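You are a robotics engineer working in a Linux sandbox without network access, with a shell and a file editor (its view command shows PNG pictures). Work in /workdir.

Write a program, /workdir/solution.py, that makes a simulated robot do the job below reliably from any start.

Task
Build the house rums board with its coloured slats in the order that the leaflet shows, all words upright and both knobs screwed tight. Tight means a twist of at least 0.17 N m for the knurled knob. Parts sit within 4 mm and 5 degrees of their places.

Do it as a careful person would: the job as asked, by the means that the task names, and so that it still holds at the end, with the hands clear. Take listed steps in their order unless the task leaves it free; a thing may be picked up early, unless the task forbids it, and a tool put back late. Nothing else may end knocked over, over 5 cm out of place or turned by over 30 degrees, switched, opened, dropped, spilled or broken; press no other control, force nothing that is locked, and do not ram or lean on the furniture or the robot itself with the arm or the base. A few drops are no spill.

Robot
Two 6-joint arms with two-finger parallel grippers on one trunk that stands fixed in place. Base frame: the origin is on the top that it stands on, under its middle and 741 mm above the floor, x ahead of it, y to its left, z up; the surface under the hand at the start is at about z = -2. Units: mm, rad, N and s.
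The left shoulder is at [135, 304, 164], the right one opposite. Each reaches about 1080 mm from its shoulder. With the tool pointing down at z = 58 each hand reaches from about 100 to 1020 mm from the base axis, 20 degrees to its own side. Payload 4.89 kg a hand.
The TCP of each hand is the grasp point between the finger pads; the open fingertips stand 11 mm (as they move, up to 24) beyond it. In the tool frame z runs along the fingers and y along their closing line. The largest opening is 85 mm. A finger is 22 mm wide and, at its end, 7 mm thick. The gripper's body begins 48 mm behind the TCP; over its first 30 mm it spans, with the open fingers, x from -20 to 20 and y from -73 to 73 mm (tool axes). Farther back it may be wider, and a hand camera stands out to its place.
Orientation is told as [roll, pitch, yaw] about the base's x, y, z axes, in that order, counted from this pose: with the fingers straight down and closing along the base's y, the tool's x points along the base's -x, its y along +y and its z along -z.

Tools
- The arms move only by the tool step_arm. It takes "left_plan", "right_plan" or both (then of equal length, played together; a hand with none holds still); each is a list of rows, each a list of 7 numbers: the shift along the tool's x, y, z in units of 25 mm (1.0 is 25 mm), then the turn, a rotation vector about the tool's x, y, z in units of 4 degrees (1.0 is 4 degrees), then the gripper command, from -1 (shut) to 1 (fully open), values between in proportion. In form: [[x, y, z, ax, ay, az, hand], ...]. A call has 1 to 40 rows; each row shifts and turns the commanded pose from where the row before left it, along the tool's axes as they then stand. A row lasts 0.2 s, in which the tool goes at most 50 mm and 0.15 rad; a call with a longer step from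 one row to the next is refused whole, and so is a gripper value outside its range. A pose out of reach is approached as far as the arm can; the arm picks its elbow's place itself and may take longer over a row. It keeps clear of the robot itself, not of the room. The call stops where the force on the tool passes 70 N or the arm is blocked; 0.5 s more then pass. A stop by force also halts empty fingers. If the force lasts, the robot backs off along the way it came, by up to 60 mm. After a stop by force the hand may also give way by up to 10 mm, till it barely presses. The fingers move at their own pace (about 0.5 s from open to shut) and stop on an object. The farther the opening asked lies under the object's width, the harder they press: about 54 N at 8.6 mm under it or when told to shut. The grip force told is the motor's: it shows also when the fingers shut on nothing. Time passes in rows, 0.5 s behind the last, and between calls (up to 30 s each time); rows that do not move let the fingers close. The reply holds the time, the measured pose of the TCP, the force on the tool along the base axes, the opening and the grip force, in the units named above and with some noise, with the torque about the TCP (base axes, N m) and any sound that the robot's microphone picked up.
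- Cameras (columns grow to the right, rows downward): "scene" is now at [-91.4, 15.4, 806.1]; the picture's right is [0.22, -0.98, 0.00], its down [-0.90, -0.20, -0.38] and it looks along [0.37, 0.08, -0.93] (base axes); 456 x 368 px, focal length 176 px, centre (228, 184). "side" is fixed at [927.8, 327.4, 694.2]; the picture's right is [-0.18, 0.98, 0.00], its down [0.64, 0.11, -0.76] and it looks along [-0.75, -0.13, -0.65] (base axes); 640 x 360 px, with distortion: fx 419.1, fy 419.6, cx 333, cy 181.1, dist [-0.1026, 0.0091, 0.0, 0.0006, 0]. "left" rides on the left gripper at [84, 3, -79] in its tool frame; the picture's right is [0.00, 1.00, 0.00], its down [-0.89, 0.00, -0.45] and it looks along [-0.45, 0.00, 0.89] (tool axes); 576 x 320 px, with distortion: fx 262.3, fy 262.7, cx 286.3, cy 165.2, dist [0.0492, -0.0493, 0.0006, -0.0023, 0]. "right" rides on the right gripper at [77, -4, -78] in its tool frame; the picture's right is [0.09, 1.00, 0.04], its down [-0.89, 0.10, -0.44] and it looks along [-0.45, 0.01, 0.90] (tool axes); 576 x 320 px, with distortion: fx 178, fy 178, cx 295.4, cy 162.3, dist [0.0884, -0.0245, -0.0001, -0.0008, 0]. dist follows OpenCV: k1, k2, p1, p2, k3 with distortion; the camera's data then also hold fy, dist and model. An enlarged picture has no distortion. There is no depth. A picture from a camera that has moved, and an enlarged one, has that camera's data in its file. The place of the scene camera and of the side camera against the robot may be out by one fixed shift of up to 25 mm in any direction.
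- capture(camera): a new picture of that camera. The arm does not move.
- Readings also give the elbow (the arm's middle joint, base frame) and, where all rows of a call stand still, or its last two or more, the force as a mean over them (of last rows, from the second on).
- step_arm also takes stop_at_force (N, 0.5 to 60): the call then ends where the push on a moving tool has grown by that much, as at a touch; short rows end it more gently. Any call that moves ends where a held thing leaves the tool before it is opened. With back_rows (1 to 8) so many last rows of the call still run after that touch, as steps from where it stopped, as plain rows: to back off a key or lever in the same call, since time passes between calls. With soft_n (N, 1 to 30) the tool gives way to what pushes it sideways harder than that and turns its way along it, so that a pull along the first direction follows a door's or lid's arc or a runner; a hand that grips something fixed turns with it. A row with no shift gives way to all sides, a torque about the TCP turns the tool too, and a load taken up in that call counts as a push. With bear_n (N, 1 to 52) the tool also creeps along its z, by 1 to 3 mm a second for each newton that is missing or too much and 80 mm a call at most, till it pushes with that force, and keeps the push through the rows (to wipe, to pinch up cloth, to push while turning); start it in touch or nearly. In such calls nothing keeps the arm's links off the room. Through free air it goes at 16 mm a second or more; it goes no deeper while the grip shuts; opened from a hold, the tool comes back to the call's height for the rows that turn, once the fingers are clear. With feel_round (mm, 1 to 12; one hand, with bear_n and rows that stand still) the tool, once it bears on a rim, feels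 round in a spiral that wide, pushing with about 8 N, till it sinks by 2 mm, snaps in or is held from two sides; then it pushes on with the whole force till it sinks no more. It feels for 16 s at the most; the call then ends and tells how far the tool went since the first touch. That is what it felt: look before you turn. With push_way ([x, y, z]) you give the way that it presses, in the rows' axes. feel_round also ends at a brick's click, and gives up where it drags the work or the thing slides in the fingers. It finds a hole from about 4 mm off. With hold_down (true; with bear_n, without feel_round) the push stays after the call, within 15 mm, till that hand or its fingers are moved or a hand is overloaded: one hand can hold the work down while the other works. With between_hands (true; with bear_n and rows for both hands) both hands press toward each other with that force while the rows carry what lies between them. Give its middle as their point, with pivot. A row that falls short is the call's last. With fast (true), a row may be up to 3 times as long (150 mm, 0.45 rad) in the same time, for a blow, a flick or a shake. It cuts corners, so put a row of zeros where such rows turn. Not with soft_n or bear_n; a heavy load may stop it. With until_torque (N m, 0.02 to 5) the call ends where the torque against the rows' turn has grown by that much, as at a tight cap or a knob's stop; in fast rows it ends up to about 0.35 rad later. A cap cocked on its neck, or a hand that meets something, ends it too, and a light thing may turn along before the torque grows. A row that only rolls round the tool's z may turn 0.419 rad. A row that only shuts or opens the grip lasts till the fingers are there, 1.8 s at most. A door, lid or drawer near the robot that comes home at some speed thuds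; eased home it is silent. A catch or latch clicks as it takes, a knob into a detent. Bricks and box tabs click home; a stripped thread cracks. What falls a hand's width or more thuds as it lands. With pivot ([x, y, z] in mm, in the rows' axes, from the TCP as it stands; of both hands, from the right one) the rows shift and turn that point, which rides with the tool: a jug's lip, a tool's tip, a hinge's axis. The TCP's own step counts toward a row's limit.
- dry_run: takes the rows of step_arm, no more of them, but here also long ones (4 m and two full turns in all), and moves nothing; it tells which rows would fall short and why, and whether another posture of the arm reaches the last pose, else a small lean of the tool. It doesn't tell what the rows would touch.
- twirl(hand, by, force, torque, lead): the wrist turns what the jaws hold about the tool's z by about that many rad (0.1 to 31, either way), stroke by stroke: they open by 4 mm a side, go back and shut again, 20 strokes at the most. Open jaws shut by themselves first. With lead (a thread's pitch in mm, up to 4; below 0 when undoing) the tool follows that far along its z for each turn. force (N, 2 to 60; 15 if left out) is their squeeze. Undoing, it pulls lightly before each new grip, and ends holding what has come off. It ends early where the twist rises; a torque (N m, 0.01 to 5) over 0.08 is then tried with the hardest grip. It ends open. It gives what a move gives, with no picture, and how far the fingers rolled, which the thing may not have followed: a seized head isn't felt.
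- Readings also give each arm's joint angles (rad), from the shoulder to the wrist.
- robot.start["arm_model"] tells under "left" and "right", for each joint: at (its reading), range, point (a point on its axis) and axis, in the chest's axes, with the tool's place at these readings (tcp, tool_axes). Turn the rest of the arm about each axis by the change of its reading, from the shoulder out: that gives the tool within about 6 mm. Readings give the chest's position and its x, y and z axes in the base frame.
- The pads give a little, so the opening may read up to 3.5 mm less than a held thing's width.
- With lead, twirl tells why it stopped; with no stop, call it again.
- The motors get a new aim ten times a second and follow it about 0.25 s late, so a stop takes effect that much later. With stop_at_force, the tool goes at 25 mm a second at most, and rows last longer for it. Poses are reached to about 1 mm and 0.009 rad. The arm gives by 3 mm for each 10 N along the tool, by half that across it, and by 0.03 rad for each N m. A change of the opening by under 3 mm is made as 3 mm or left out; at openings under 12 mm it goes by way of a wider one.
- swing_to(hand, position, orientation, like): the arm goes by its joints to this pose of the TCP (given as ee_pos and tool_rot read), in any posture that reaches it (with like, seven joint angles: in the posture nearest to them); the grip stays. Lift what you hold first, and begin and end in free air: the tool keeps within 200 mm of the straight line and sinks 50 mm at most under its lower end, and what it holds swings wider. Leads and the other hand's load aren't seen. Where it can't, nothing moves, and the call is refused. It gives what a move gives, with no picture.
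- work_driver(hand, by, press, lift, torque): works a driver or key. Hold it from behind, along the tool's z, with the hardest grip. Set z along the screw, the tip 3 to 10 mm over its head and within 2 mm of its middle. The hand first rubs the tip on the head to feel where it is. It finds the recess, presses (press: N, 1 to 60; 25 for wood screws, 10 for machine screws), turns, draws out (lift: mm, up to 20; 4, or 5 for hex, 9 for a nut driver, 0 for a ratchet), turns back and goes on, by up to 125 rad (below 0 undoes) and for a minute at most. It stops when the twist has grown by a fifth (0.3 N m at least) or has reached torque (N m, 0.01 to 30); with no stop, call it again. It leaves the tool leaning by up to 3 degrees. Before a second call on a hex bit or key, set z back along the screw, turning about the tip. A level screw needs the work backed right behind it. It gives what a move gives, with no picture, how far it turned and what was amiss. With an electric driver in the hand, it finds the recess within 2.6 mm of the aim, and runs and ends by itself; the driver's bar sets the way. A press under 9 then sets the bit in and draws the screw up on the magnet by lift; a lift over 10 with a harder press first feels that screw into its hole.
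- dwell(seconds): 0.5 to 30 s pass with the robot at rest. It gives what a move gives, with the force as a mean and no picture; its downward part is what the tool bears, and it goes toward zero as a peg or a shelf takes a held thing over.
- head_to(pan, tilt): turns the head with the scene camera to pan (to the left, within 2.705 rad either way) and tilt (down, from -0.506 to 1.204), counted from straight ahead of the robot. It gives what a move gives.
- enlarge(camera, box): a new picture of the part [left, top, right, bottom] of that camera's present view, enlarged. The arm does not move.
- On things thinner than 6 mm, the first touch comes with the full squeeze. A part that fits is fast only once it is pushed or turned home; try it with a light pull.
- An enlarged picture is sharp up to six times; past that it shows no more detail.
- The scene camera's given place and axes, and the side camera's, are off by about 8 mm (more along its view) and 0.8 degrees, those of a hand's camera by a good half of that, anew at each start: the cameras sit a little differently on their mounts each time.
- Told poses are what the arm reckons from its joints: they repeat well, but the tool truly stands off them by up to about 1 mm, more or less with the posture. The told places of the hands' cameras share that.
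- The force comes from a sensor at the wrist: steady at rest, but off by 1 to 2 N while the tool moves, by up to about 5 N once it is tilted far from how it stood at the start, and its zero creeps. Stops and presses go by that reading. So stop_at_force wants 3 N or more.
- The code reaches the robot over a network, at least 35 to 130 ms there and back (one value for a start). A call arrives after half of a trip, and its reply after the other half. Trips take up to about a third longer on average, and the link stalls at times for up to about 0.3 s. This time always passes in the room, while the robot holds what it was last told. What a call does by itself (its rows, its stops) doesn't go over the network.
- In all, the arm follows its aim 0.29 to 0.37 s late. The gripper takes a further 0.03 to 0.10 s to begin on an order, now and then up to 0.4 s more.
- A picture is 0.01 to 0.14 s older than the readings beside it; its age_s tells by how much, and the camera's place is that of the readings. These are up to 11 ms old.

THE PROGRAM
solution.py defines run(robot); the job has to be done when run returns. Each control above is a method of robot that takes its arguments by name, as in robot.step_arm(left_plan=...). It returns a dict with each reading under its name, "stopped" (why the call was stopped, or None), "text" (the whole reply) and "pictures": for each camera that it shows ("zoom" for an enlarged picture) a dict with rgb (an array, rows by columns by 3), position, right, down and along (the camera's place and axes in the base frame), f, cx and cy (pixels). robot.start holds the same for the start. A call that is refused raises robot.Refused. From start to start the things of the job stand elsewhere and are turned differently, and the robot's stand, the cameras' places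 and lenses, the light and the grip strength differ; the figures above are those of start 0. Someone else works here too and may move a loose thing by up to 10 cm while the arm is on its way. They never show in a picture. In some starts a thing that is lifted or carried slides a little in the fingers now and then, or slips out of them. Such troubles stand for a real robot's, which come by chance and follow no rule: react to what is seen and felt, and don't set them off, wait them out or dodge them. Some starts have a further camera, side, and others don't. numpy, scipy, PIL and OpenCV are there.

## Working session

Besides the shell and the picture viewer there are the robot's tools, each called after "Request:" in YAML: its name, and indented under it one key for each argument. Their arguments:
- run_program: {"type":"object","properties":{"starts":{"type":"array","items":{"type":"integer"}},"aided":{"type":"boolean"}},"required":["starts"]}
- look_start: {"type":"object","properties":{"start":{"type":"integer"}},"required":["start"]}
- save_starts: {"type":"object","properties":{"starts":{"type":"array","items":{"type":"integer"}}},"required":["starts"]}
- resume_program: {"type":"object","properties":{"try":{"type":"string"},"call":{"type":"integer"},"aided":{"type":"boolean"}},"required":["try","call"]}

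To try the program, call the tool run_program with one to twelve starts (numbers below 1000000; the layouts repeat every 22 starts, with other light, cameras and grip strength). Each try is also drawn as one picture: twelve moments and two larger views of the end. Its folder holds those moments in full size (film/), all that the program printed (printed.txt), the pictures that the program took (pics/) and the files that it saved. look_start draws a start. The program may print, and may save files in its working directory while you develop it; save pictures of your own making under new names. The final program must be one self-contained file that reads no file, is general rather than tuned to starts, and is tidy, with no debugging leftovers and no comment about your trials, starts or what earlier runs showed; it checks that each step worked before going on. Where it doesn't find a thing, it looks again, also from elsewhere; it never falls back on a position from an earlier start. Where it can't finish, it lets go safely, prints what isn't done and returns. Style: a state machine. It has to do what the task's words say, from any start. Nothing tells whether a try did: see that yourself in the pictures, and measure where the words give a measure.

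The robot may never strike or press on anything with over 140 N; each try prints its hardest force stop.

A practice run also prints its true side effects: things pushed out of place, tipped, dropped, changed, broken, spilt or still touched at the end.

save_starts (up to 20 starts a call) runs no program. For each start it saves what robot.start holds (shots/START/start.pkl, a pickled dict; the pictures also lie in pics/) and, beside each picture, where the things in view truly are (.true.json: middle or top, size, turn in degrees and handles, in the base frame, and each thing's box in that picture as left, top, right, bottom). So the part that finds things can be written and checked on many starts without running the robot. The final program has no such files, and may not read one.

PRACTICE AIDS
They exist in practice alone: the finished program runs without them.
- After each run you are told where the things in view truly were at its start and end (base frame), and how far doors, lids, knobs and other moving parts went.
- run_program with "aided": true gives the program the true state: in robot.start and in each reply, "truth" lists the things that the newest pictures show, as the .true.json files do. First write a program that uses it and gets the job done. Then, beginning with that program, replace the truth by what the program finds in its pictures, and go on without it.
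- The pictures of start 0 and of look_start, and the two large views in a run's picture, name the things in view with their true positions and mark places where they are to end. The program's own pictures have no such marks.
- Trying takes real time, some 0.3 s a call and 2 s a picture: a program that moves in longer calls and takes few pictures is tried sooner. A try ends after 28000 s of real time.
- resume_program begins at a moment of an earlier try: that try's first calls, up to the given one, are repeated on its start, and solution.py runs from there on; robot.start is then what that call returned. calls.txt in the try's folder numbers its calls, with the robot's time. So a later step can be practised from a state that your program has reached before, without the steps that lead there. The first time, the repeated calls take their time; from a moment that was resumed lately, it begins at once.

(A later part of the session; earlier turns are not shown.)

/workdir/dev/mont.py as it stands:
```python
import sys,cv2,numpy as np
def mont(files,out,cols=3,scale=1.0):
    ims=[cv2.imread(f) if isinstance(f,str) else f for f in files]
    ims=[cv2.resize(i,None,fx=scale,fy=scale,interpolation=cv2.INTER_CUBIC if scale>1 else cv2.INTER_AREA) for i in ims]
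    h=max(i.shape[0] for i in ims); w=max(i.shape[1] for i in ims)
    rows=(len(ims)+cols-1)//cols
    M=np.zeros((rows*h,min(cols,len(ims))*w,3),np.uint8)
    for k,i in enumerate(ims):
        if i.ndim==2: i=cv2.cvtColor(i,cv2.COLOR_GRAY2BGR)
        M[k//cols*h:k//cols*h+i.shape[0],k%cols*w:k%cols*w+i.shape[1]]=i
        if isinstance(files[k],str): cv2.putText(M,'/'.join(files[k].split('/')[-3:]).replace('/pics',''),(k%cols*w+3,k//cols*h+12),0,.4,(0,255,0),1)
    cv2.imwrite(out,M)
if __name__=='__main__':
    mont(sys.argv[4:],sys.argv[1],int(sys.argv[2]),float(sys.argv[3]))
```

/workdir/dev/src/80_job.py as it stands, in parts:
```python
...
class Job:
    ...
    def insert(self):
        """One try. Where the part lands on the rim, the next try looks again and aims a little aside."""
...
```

```bash
cd /workdir && cat > dev/last.py <<'E'
import sys,glob
sys.path.insert(0,'/workdir/dev')
from mont import mont
fs=[sorted(glob.glob(r+'/pics/*.png'),key=lambda f:int(f.split('/')[-1].split('_')[0]))[-2] for r in sorted(glob.glob(f'/workdir/runs/{sys.argv[1]}_*'))]
mont(fs,'/workdir/dev/m.png',3,1)
E
python3 dev/last.py 042
```

```text
(no output)
```

View /workdir/dev/m.png

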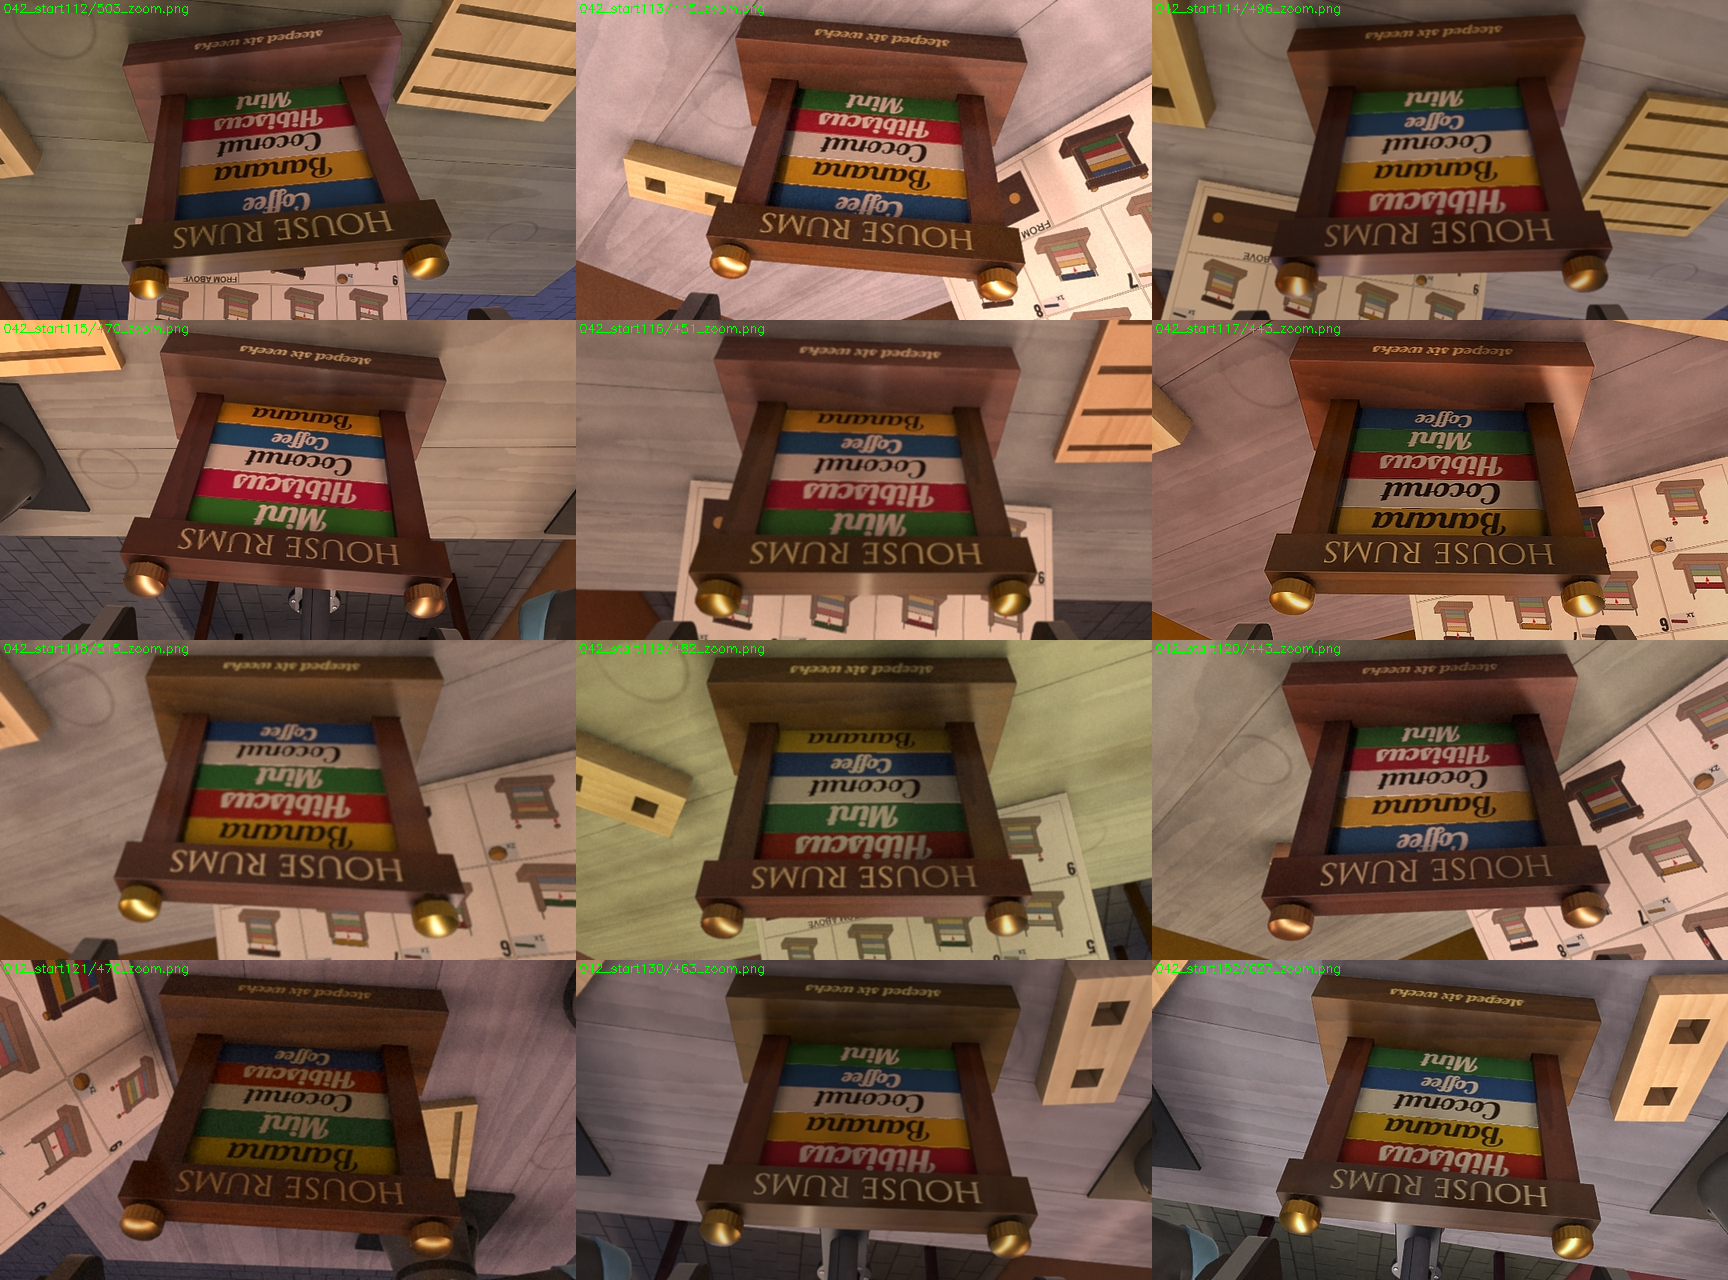

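Request:
run_program:
  starts: [122,123,124,125,126,127,128,129,131,132,133,145]

```text
start 122: the program ran to its end; ended at 937 s after 400 calls; force stops 0; side effects: none; picture: runs/043_start122/film.png
truly, at the start (base frame, mm): board foot middle [288.0, -2.0, 15.0], turned 88.0 degrees; grooved post middle [384.0, -135.0, 110.0], turned -92.0 degrees; grooved post middle [452.0, -134.0, 110.0], turned -89.0 degrees; hibiscus slat middle [267.0, 242.0, 16.0], turned 85.0 degrees; mint slat middle [184.0, 249.0, 16.0], turned 85.0 degrees; banana slat middle [350.0, 235.0, 16.0], turned 85.0 degrees; coconut slat middle [309.0, 239.0, 16.0], turned -95.0 degrees; coffee slat middle [226.0, 245.0, 16.0], turned -95.0 degrees; title rail middle [139.0, 30.0, 10.0], turned 80.0 degrees; knurled knob middle [463.0, 46.0, 4.0], turned -67.0 degrees; knurled knob middle [357.0, -244.0, 4.0], turned -140.0 degrees; leaflet middle [638.0, -25.0, 128.0], turned -96.0 degrees; post block middle [418.0, -134.0, 13.0], turned -89.0 degrees; slat block middle [267.0, 242.0, 3.0], turned -95.0 degrees
truly, at the end (base frame, mm): board foot middle [287.0, -1.0, 15.0], turned 87.0 degrees; grooved post middle [283.0, -82.0, 110.0], turned 87.0 degrees; grooved post middle [291.0, 80.0, 110.0], turned -94.0 degrees; hibiscus slat middle [287.0, -1.0, 49.0], turned 87.0 degrees; mint slat middle [287.0, -1.0, 78.0], turned 87.0 degrees; banana slat middle [287.0, 0.0, 106.0], turned 87.0 degrees; coconut slat middle [287.0, 0.0, 134.0], turned -93.0 degrees; coffee slat middle [286.0, -1.0, 163.0], turned -93.0 degrees; title rail middle [287.0, -1.0, 193.0], turned 87.0 degrees; knurled knob middle [291.0, 84.0, 216.0], turned -172.0 degrees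; knurled knob middle [283.0, -86.0, 216.0], turned 176.0 degrees
The board is built.

start 123: the program ran to its end; ended at 1266 s after 574 calls; force stops 0; side effects: none; picture: runs/043_start123/film.png
truly, at the start (base frame, mm): board foot middle [250.0, 52.0, 19.0], turned -88.0 degrees; grooved post middle [334.0, -143.0, 120.0], turned 56.0 degrees; grooved post middle [395.0, -184.0, 120.0], turned -124.0 degrees; hibiscus slat middle [224.0, 416.0, 20.0], turned 71.0 degrees; mint slat middle [182.0, 430.0, 20.0], turned 71.0 degrees; banana slat middle [267.0, 402.0, 20.0], turned 71.0 degrees; coconut slat middle [309.0, 388.0, 20.0], turned 71.0 degrees; coffee slat middle [351.0, 373.0, 20.0], turned 71.0 degrees; title rail middle [393.0, 69.0, 13.0], turned 61.0 degrees; knurled knob middle [125.0, -194.0, 8.0], turned -138.0 degrees; knurled knob middle [156.0, 56.0, 8.0], turned 99.0 degrees; leaflet middle [645.0, 57.0, 127.0], turned -86.0 degrees; post block middle [364.0, -164.0, 16.0], turned -124.0 degrees
truly, at the end (base frame, mm): board foot middle [250.0, 53.0, 19.0], turned -89.0 degrees; grooved post middle [252.0, -33.0, 121.0], turned 91.0 degrees; grooved post middle [249.0, 139.0, 120.0], turned -89.0 degrees; hibiscus slat middle [250.0, 52.0, 56.0], turned -89.0 degrees; mint slat middle [250.0, 54.0, 86.0], turned -89.0 degrees; banana slat middle [250.0, 54.0, 116.0], turned 91.0 degrees; coconut slat middle [250.0, 53.0, 147.0], turned -89.0 degrees; coffee slat middle [250.0, 54.0, 177.0], turned -89.0 degrees; title rail middle [251.0, 53.0, 209.0], turned -89.0 degrees; knurled knob middle [253.0, -37.0, 234.0], turned -122.0 degrees; knurled knob middle [249.0, 143.0, 234.0], turned 42.0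 degrees
Setback: the left arm: stopped in row 6 (left hand): the held thing left the tool; the commanded pose is now the measured one
Setback: the right arm: stopped in row 7 (right hand): the held thing left the tool; the commanded pose is now the measured one
The board is built.

start 124: the program ran to its end; ended at 1008 s after 412 calls; force stops 0; side effects: none; picture: runs/043_start124/film.png
truly, at the start (base frame, mm): board foot middle [365.0, 153.0, 15.0], turned -139.0 degrees; grooved post middle [242.0, -140.0, 110.0], turned 64.0 degrees; grooved post middle [304.0, -169.0, 110.0], turned -116.0 degrees; mint slat middle [438.0, 419.0, 15.0], turned 65.0 degrees; hibiscus slat middle [324.0, 472.0, 15.0], turned -115.0 degrees; coconut slat middle [400.0, 437.0, 15.0], turned 65.0 degrees; banana slat middle [476.0, 401.0, 15.0], turned 65.0 degrees; coffee slat middle [362.0, 454.0, 15.0], turned -115.0 degrees; title rail middle [100.0, 205.0, 9.0], turned -112.0 degrees; knurled knob middle [504.0, -88.0, 4.0], turned -116.0 degrees; knurled knob middle [457.0, -27.0, 4.0], turned 40.0 degrees; leaflet middle [658.0, 12.0, 138.0], turned -95.0 degrees; post block middle [273.0, -155.0, 12.0], turned -116.0 degrees; slat block middle [400.0, 437.0, 2.0], turned -115.0 degrees
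truly, at the end (base frame, mm): board foot middle [365.0, 153.0, 15.0], turned -139.0 degrees; grooved post middle [427.0, 207.0, 110.0], turned -140.0 degrees; grooved post middle [304.0, 99.0, 110.0], turned 40.0 degrees; mint slat middle [364.0, 152.0, 49.0], turned 41.0 degrees; hibiscus slat middle [365.0, 153.0, 77.0], turned -139.0 degrees; coconut slat middle [365.0, 153.0, 106.0], turned 41.0 degrees; banana slat middle [365.0, 153.0, 135.0], turned 41.0 degrees; coffee slat middle [366.0, 153.0, 163.0], turned -138.0 degrees; title rail middle [366.0, 154.0, 194.0], turned -139.0 degrees; knurled knob middle [430.0, 209.0, 217.0], turned 165.0 degrees; knurled knob middle [301.0, 97.0, 217.0], turned 24.0 degrees
The board is built.

start 125: the program ran to its end; ended at 1293 s after 577 calls; force stops 0; side effects: none; picture: runs/043_start125/film.png
truly, at the start (base frame, mm): board foot middle [376.0, 24.0, 14.0], turned -98.0 degrees; grooved post middle [361.0, -252.0, 109.0], turned 98.0 degrees; grooved post middle [429.0, -242.0, 109.0], turned -82.0 degrees; hibiscus slat middle [500.0, 295.0, 15.0], turned 96.0 degrees; coffee slat middle [334.0, 279.0, 15.0], turned 96.0 degrees; coconut slat middle [458.0, 291.0, 15.0], turned 96.0 degrees; banana slat middle [375.0, 283.0, 15.0], turned 96.0 degrees; mint slat middle [417.0, 287.0, 15.0], turned 96.0 degrees; title rail middle [201.0, -72.0, 8.0], turned 78.0 degrees; knurled knob middle [440.0, -60.0, 3.0], turned -173.0 degrees; knurled knob middle [376.0, -152.0, 3.0], turned -162.0 degrees; leaflet middle [663.0, -129.0, 120.0], turned -92.0 degrees; post block middle [395.0, -247.0, 11.0], turned -82.0 degrees; slat block middle [417.0, 287.0, 2.0], turned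 -84.0 degrees
truly, at the end (base frame, mm): board foot middle [376.0, 24.0, 14.0], turned -99.0 degrees; grooved post middle [363.0, -56.0, 109.0], turned 81.0 degrees; grooved post middle [389.0, 104.0, 109.0], turned -100.0 degrees; hibiscus slat middle [376.0, 26.0, 48.0], turned 81.0 degrees; coffee slat middle [376.0, 24.0, 77.0], turned 81.0 degrees; coconut slat middle [376.0, 24.0, 105.0], turned 81.0 degrees; banana slat middle [376.0, 24.0, 133.0], turned 81.0 degrees; mint slat middle [376.0, 24.0, 162.0], turned 81.0 degrees; title rail middle [375.0, 24.0, 192.0], turned 81.0 degrees; knurled knob middle [363.0, -60.0, 216.0], turned 74.0 degrees; knurled knob middle [389.0, 108.0, 216.0], turned -18.0 degrees
Setback: the right arm: stopped in row 6 (right hand): the held thing left the tool; the commanded pose is now the measured one
Setback: the left arm: stopped in row 1 (left hand): the held thing left the tool; the commanded pose is now the measured one
The board is built.

start 126: the program ran to its end; ended at 886 s after 405 calls; force stops 0; side effects: none; picture: runs/043_start126/film.png
truly, at the start (base frame, mm): board foot middle [379.0, -124.0, 20.0], turned -101.0 degrees; grooved post middle [421.0, -348.0, 122.0], turned 62.0 degrees; grooved post middle [487.0, -383.0, 122.0], turned -118.0 degrees; banana slat middle [193.0, 154.0, 21.0], turned 116.0 degrees; coffee slat middle [314.0, 214.0, 21.0], turned -64.0 degrees; coconut slat middle [152.0, 134.0, 21.0], turned -64.0 degrees; hibiscus slat middle [233.0, 174.0, 21.0], turned -64.0 degrees; mint slat middle [274.0, 194.0, 21.0], turned -64.0 degrees; title rail middle [253.0, -278.0, 14.0], turned 95.0 degrees; knurled knob middle [197.0, -60.0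, 8.0], turned 48.0 degrees; knurled knob middle [114.0, -241.0, 8.0], turned -31.0 degrees; leaflet middle [664.0, -95.0, 137.0], turned -88.0 degrees; post block middle [454.0, -365.0, 17.0], turned -118.0 degrees
truly, at the end (base frame, mm): board foot middle [379.0, -124.0, 20.0], turned -101.0 degrees; grooved post middle [397.0, -38.0, 122.0], turned -102.0 degrees; grooved post middle [362.0, -210.0, 122.0], turned 78.0 degrees; banana slat middle [379.0, -126.0, 57.0], turned 79.0 degrees; coffee slat middle [379.0, -125.0, 88.0], turned -101.0 degrees; coconut slat middle [379.0, -124.0, 118.0], turned -101.0 degrees; hibiscus slat middle [380.0, -124.0, 149.0], turned -101.0 degrees; mint slat middle [380.0, -124.0, 180.0], turned -101.0 degrees; title rail middle [379.0, -124.0, 213.0], turned 79.0 degrees; knurled knob middle [361.0, -214.0, 238.0], turned 64.0 degrees; knurled knob middle [398.0, -33.0, 238.0], turned 136.0 degrees
The board is built.

start 127: the program ran to its end; ended at 884 s after 403 calls; force stops 0; side effects: none; picture: runs/043_start127/film.png
truly, at the start (base frame, mm): board foot middle [337.0, 99.0, 13.0], turned -158.0 degrees; grooved post middle [263.0, -118.0, 107.0], turned 89.0 degrees; grooved post middle [331.0, -120.0, 107.0], turned 91.0 degrees; mint slat middle [288.0, 357.0, 14.0], turned -100.0 degrees; hibiscus slat middle [247.0, 364.0, 14.0], turned -100.0 degrees; coffee slat middle [369.0, 342.0, 14.0], turned 80.0 degrees; banana slat middle [329.0, 349.0, 14.0], turned 80.0 degrees; coconut slat middle [410.0, 334.0, 14.0], turned 80.0 degrees; title rail middle [92.0, 108.0, 7.0], turned -83.0 degrees; knurled knob middle [400.0, -92.0, 2.0], turned -59.0 degrees; knurled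 knob middle [135.0, -86.0, 2.0], turned -61.0 degrees; post block middle [297.0, -119.0, 10.0], turned -91.0 degrees; leaflet middle [613.0, 242.0, 131.0], turned -88.0 degrees; slat block middle [329.0, 349.0, 1.0], turned -100.0 degrees
truly, at the end (base frame, mm): board foot middle [337.0, 99.0, 13.0], turned -158.0 degrees; grooved post middle [412.0, 129.0, 107.0], turned -159.0 degrees; grooved post middle [262.0, 69.0, 107.0], turned 21.0 degrees; mint slat middle [337.0, 99.0, 47.0], turned -158.0 degrees; hibiscus slat middle [337.0, 99.0, 75.0], turned 22.0 degrees; coffee slat middle [337.0, 99.0, 103.0], turned 22.0 degrees; banana slat middle [337.0, 99.0, 132.0], turned 22.0 degrees; coconut slat middle [337.0, 99.0, 160.0], turned 22.0 degrees; title rail middle [337.0, 99.0, 190.0], turned 22.0 degrees; knurled knob middle [415.0, 130.0, 213.0], turned -129.0 degrees; knurled knob middle [258.0, 68.0, 213.0], turned -132.0 degrees
The board is built.

start 128: the program ran to its end; ended at 876 s after 399 calls; force stops 0; side effects: none; picture: runs/043_start128/film.png
truly, at the start (base frame, mm): board foot middle [382.0, -14.0, 12.0], turned 78.0 degrees; grooved post middle [433.0, -238.0, 105.0], turned 82.0 degrees; grooved post middle [500.0, -247.0, 105.0], turned 84.0 degrees; mint slat middle [321.0, 244.0, 13.0], turned 93.0 degrees; coffee slat middle [280.0, 242.0, 13.0], turned 93.0 degrees; coconut slat middle [239.0, 239.0, 13.0], turned -87.0 degrees; banana slat middle [198.0, 237.0, 13.0], turned -87.0 degrees; hibiscus slat middle [362.0, 247.0, 13.0], turned 93.0 degrees; title rail middle [300.0, -229.0, 7.0], turned 97.0 degrees; knurled knob middle [470.0, -106.0, 2.0], turned 28.0 degrees; knurled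 knob middle [72.0, -221.0, 2.0], turned -80.0 degrees; leaflet middle [626.0, 44.0, 124.0], turned -89.0 degrees; post block middle [467.0, -242.0, 9.0], turned -98.0 degrees; slat block middle [280.0, 242.0, 0.0], turned -87.0 degrees
truly, at the end (base frame, mm): board foot middle [382.0, -14.0, 12.0], turned 78.0 degrees; grooved post middle [398.0, 64.0, 105.0], turned -102.0 degrees; grooved post middle [366.0, -92.0, 105.0], turned 78.0 degrees; mint slat middle [382.0, -13.0, 46.0], turned 78.0 degrees; coffee slat middle [382.0, -15.0, 74.0], turned 79.0 degrees; coconut slat middle [382.0, -13.0, 101.0], turned -101.0 degrees; banana slat middle [382.0, -14.0, 129.0], turned -101.0 degrees; hibiscus slat middle [382.0, -14.0, 157.0], turned 79.0 degrees; title rail middle [382.0, -14.0, 187.0], turned 79.0 degrees; knurled knob middle [399.0, 68.0, 210.0], turned -13.0 degrees; knurled knob middle [365.0, -96.0, 210.0], turned -60.0 degrees
The board is built.

start 129: the program ran to its end; ended at 1038 s after 436 calls; force stops 0; side effects: none; picture: runs/043_start129/film.png
truly, at the start (base frame, mm): board foot middle [350.0, -138.0, 13.0], turned 121.0 degrees; grooved post middle [315.0, -372.0, 115.0], turned 110.0 degrees; grooved post middle [384.0, -346.0, 115.0], turned -70.0 degrees; hibiscus slat middle [145.0, 144.0, 14.0], turned 93.0 degrees; mint slat middle [280.0, 151.0, 14.0], turned 93.0 degrees; banana slat middle [325.0, 153.0, 14.0], turned 93.0 degrees; coconut slat middle [190.0, 146.0, 14.0], turned -87.0 degrees; coffee slat middle [235.0, 149.0, 14.0], turned -87.0 degrees; title rail middle [186.0, -141.0, 7.0], turned -84.0 degrees; knurled knob middle [117.0, -238.0, 1.0], turned 21.0 degrees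; knurled knob middle [199.0, -417.0, 1.0], turned -12.0 degrees; leaflet middle [622.0, -156.0, 118.0], turned -91.0 degrees; post block middle [349.0, -359.0, 10.0], turned -70.0 degrees
truly, at the end (base frame, mm): board foot middle [350.0, -138.0, 13.0], turned 121.0 degrees; grooved post middle [305.0, -63.0, 115.0], turned -60.0 degrees; grooved post middle [395.0, -213.0, 115.0], turned 120.0 degrees; hibiscus slat middle [350.0, -138.0, 50.0], turned -59.0 degrees; mint slat middle [350.0, -137.0, 80.0], turned -59.0 degrees; banana slat middle [350.0, -138.0, 111.0], turned 121.0 degrees; coconut slat middle [349.0, -137.0, 141.0], turned 121.0 degrees; coffee slat middle [349.0, -137.0, 172.0], turned 121.0 degrees; title rail middle [350.0, -138.0, 205.0], turned -59.0 degrees; knurled knob middle [303.0, -59.0, 230.0], turned 83.0 degrees; knurled knob middle [396.0, -217.0, 230.0], turned 140.0 degrees
The board is built.

start 131: the program ran to its end; ended at 1108 s after 494 calls; force stops 0; side effects: none; picture: runs/043_start131/film.png
truly, at the start (base frame, mm): board foot middle [288.0, 62.0, 13.0], turned 81.0 degrees; grooved post middle [251.0, -156.0, 109.0], turned 110.0 degrees; grooved post middle [316.0, -131.0, 109.0], turned -70.0 degrees; hibiscus slat middle [492.0, 355.0, 14.0], turned -94.0 degrees; mint slat middle [535.0, 353.0, 14.0], turned -94.0 degrees; banana slat middle [408.0, 361.0, 14.0], turned -94.0 degrees; coconut slat middle [365.0, 363.0, 14.0], turned -94.0 degrees; coffee slat middle [450.0, 358.0, 14.0], turned 86.0 degrees; title rail middle [464.0, 118.0, 8.0], turned -82.0 degrees; knurled knob middle [152.0, 19.0, 2.0], turned -96.0 degrees; knurled knob middle [386.0, -28.0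, 2.0], turned 46.0 degrees; leaflet middle [671.0, 60.0, 116.0], turned -91.0 degrees; slat block middle [450.0, 358.0, 1.0], turned -94.0 degrees; post block middle [284.0, -144.0, 10.0], turned -70.0 degrees
truly, at the end (base frame, mm): board foot middle [288.0, 62.0, 13.0], turned 81.0 degrees; grooved post middle [274.0, -19.0, 109.0], turned 80.0 degrees; grooved post middle [301.0, 143.0, 110.0], turned -100.0 degrees; hibiscus slat middle [288.0, 62.0, 48.0], turned 81.0 degrees; mint slat middle [288.0, 61.0, 77.0], turned 80.0 degrees; banana slat middle [288.0, 61.0, 106.0], turned 80.0 degrees; coconut slat middle [288.0, 62.0, 134.0], turned 80.0 degrees; coffee slat middle [288.0, 62.0, 163.0], turned -99.0 degrees; title rail middle [287.0, 62.0, 194.0], turned -99.0 degrees; knurled knob middle [273.0, -22.0, 218.0], turned 84.0 degrees; knurled knob middle [301.0, 147.0, 218.0], turned 93.0 degrees
Setback: the right arm: stopped in row 9 (right hand): the held thing left the tool; the commanded pose is now the measured one
The board is built.

start 132: the program ran to its end; ended at 937 s after 405 calls; force stops 0; side effects: none; picture: runs/043_start132/film.png
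truly, at the start (base frame, mm): board foot middle [329.0, 148.0, 18.0], turned 171.0 degrees; grooved post middle [304.0, -142.0, 112.0], turned 79.0 degrees; grooved post middle [371.0, -155.0, 112.0], turned -101.0 degrees; banana slat middle [323.0, 397.0, 19.0], turned -82.0 degrees; coffee slat middle [447.0, 414.0, 19.0], turned 98.0 degrees; coconut slat middle [488.0, 420.0, 19.0], turned 98.0 degrees; mint slat middle [364.0, 402.0, 19.0], turned -82.0 degrees; hibiscus slat middle [405.0, 408.0, 19.0], turned 98.0 degrees; title rail middle [33.0, 135.0, 12.0], turned 149.0 degrees; knurled knob middle [462.0, -12.0, 7.0], turned -138.0 degrees; knurled knob middle [215.0, 26.0, 7.0], turned -76.0 degrees; leaflet middle [658.0, 135.0, 133.0], turned -91.0 degrees; post block middle [338.0, -148.0, 15.0], turned -101.0 degrees
truly, at the end (base frame, mm): board foot middle [329.0, 148.0, 18.0], turned 171.0 degrees; grooved post middle [409.0, 135.0, 112.0], turned 170.0 degrees; grooved post middle [250.0, 162.0, 112.0], turned -10.0 degrees; banana slat middle [331.0, 148.0, 52.0], turned 171.0 degrees; coffee slat middle [330.0, 148.0, 80.0], turned -9.0 degrees; coconut slat middle [329.0, 148.0, 108.0], turned -9.0 degrees; mint slat middle [330.0, 148.0, 136.0], turned 171.0 degrees; hibiscus slat middle [330.0, 148.0, 164.0], turned -9.0 degrees; title rail middle [329.0, 149.0, 195.0], turned 171.0 degrees; knurled knob middle [413.0, 135.0, 218.0], turned -45.0 degrees; knurled knob middle [246.0, 162.0, 218.0], turned -76.0 degrees
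The board is built.

start 133: the program ran to its end; ended at 976 s after 437 calls; force stops 0; side effects: none; picture: runs/043_start133/film.png
truly, at the start (base frame, mm): board foot middle [309.0, 111.0, 12.0], turned 75.0 degrees; grooved post middle [245.0, -95.0, 108.0], turned 72.0 degrees; grooved post middle [311.0, -116.0, 108.0], turned 75.0 degrees; mint slat middle [222.0, 405.0, 13.0], turned 88.0 degrees; hibiscus slat middle [306.0, 402.0, 13.0], turned -92.0 degrees; coffee slat middle [264.0, 404.0, 13.0], turned 88.0 degrees; banana slat middle [179.0, 407.0, 13.0], turned 88.0 degrees; coconut slat middle [348.0, 401.0, 13.0], turned -92.0 degrees; title rail middle [110.0, 65.0, 6.0], turned 81.0 degrees; knurled knob middle [81.0, -204.0, 1.0], turned -178.0 degrees; knurled knob middle [285.0, -273.0, 1.0], turned 55.0 degrees; leaflet middle [553.0, 75.0, 115.0], turned -98.0 degrees; post block middle [278.0, -105.0, 9.0], turned -108.0 degrees
truly, at the end (base frame, mm): board foot middle [309.0, 110.0, 12.0], turned 75.0 degrees; grooved post middle [331.0, 190.0, 108.0], turned -105.0 degrees; grooved post middle [288.0, 31.0, 108.0], turned 75.0 degrees; mint slat middle [309.0, 110.0, 46.0], turned 75.0 degrees; hibiscus slat middle [310.0, 110.0, 75.0], turned 75.0 degrees; coffee slat middle [310.0, 110.0, 104.0], turned -105.0 degrees; banana slat middle [310.0, 110.0, 133.0], turned 75.0 degrees; coconut slat middle [310.0, 110.0, 161.0], turned 75.0 degrees; title rail middle [309.0, 110.0, 192.0], turned 75.0 degrees; knurled knob middle [288.0, 27.0, 216.0], turned -103.0 degrees; knurled knob middle [332.0, 193.0, 216.0], turned 37.0 degrees
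The board is built.

start 145: the program ran to its end; ended at 1143 s after 493 calls; force stops 0; side effects: none; picture: runs/043_start145/film.png
truly, at the start (base frame, mm): board foot middle [250.0, 52.0, 19.0], turned -88.0 degrees; grooved post middle [334.0, -143.0, 120.0], turned 56.0 degrees; grooved post middle [395.0, -184.0, 120.0], turned -124.0 degrees; hibiscus slat middle [224.0, 416.0, 20.0], turned 71.0 degrees; mint slat middle [182.0, 430.0, 20.0], turned 71.0 degrees; banana slat middle [267.0, 402.0, 20.0], turned 71.0 degrees; coconut slat middle [309.0, 388.0, 20.0], turned 71.0 degrees; coffee slat middle [351.0, 373.0, 20.0], turned 71.0 degrees; title rail middle [393.0, 69.0, 13.0], turned 61.0 degrees; knurled knob middle [125.0, -194.0, 8.0], turned -138.0 degrees; knurled knob middle [156.0, 56.0, 8.0], turned 99.0 degrees; leaflet middle [645.0, 57.0, 127.0], turned -86.0 degrees; post block middle [364.0, -164.0, 16.0], turned -124.0 degrees
truly, at the end (base frame, mm): board foot middle [250.0, 52.0, 19.0], turned -88.0 degrees; grooved post middle [253.0, -34.0, 120.0], turned 92.0 degrees; grooved post middle [249.0, 139.0, 120.0], turned -89.0 degrees; hibiscus slat middle [250.0, 51.0, 56.0], turned -88.0 degrees; mint slat middle [251.0, 52.0, 86.0], turned -89.0 degrees; banana slat middle [251.0, 53.0, 116.0], turned -89.0 degrees; coconut slat middle [251.0, 51.0, 147.0], turned -88.0 degrees; coffee slat middle [251.0, 52.0, 177.0], turned -88.0 degrees; title rail middle [252.0, 53.0, 209.0], turned 92.0 degrees; knurled knob middle [254.0, -38.0, 234.0], turned -140.0 degrees; knurled knob middle [249.0, 143.0, 234.0], turned 44.0 degrees
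The board is built.
```

```bash
cd /workdir && python3 dev/last.py 043
```

```text
(no output)
```

View /workdir/dev/m.png

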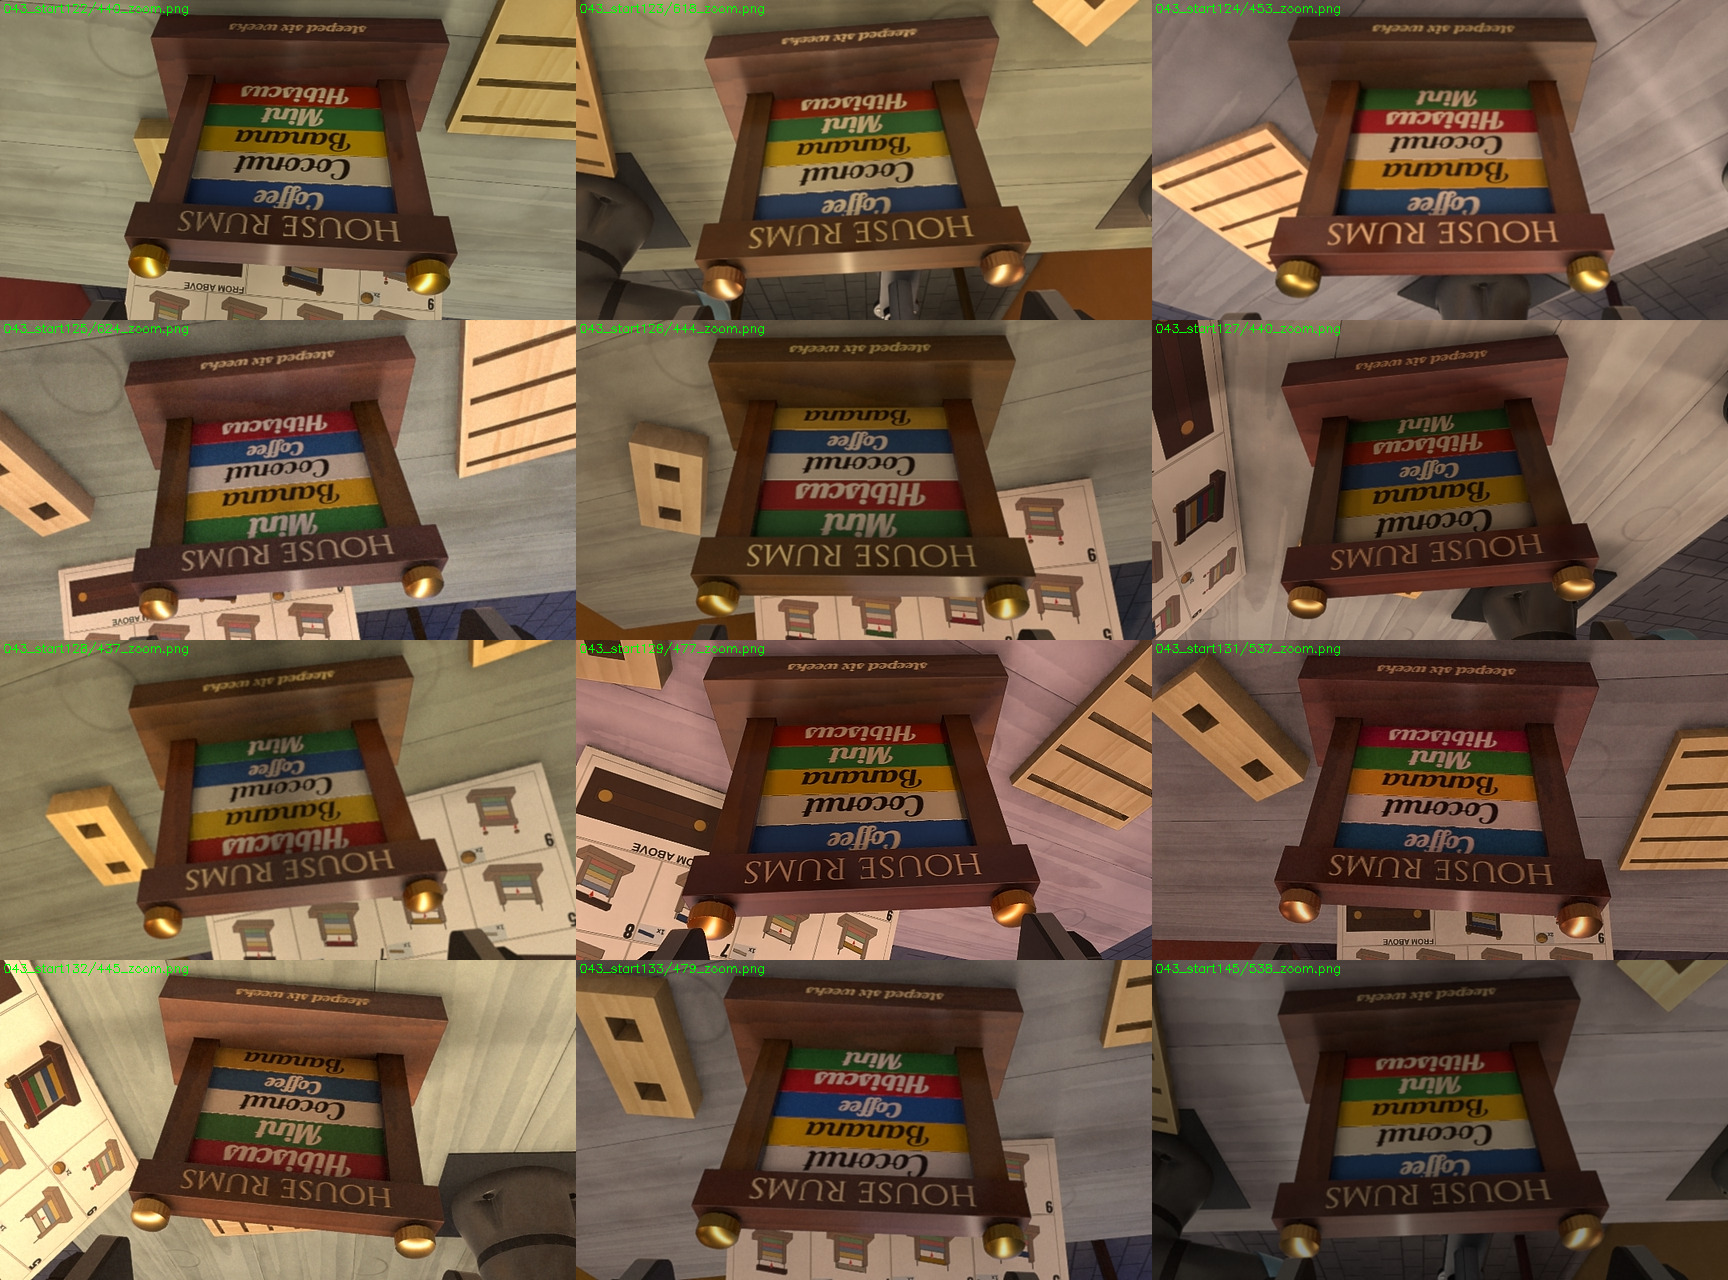

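```bash
cd /workdir && md5sum solution.py runs/043_start122/solution.py && sed -n 1,32p solution.py && grep -n -i -E "open\(|pickle|truth|\.load\(|imread|imwrite|debug|TODO|start [0-9]|run [0-9]|trial" solution.py; grep -n "print(" solution.py
```

```text
f83bb30f8c109da1467f035bc4f9a562  solution.py
f83bb30f8c109da1467f035bc4f9a562  runs/043_start122/solution.py
"""Builds the house rums board: two posts, five slats in the leaflet's order, the rail, two knobs.

Every part is a small solid model whose edges are matched to the pictures. The head camera gives
the rough places, the hand cameras the exact ones. One arm works at a time while the other stands
upright, out of the way. The job itself is the state machine in class Job. Units: mm, rad, N.
"""
import itertools
from collections import Counter, namedtuple
from contextlib import suppress
from copy import copy

import cv2
import numpy as np
from scipy import ndimage
from scipy.optimize import linear_sum_assignment
from scipy.spatial.distance import cdist
from scipy.spatial.transform import Rotation

# ------------------------------------------------------------------------------------ geometry

X, Y, Z = np.eye(3)
DOWN = np.diag([-1.0, 1.0, -1.0])       # the tool's axes with the fingers straight down
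CUBE_TURNS = Rotation.create_group("O").as_matrix().round()


def first(items):
    return items[0]


def turn(vector):
    return Rotation.from_rotvec(vector).as_matrix()

1548:                print(f"Setback: {setback}")
2103:        print(f"Not done: {', '.join(undone)}." if undone else "The board is built.")
```

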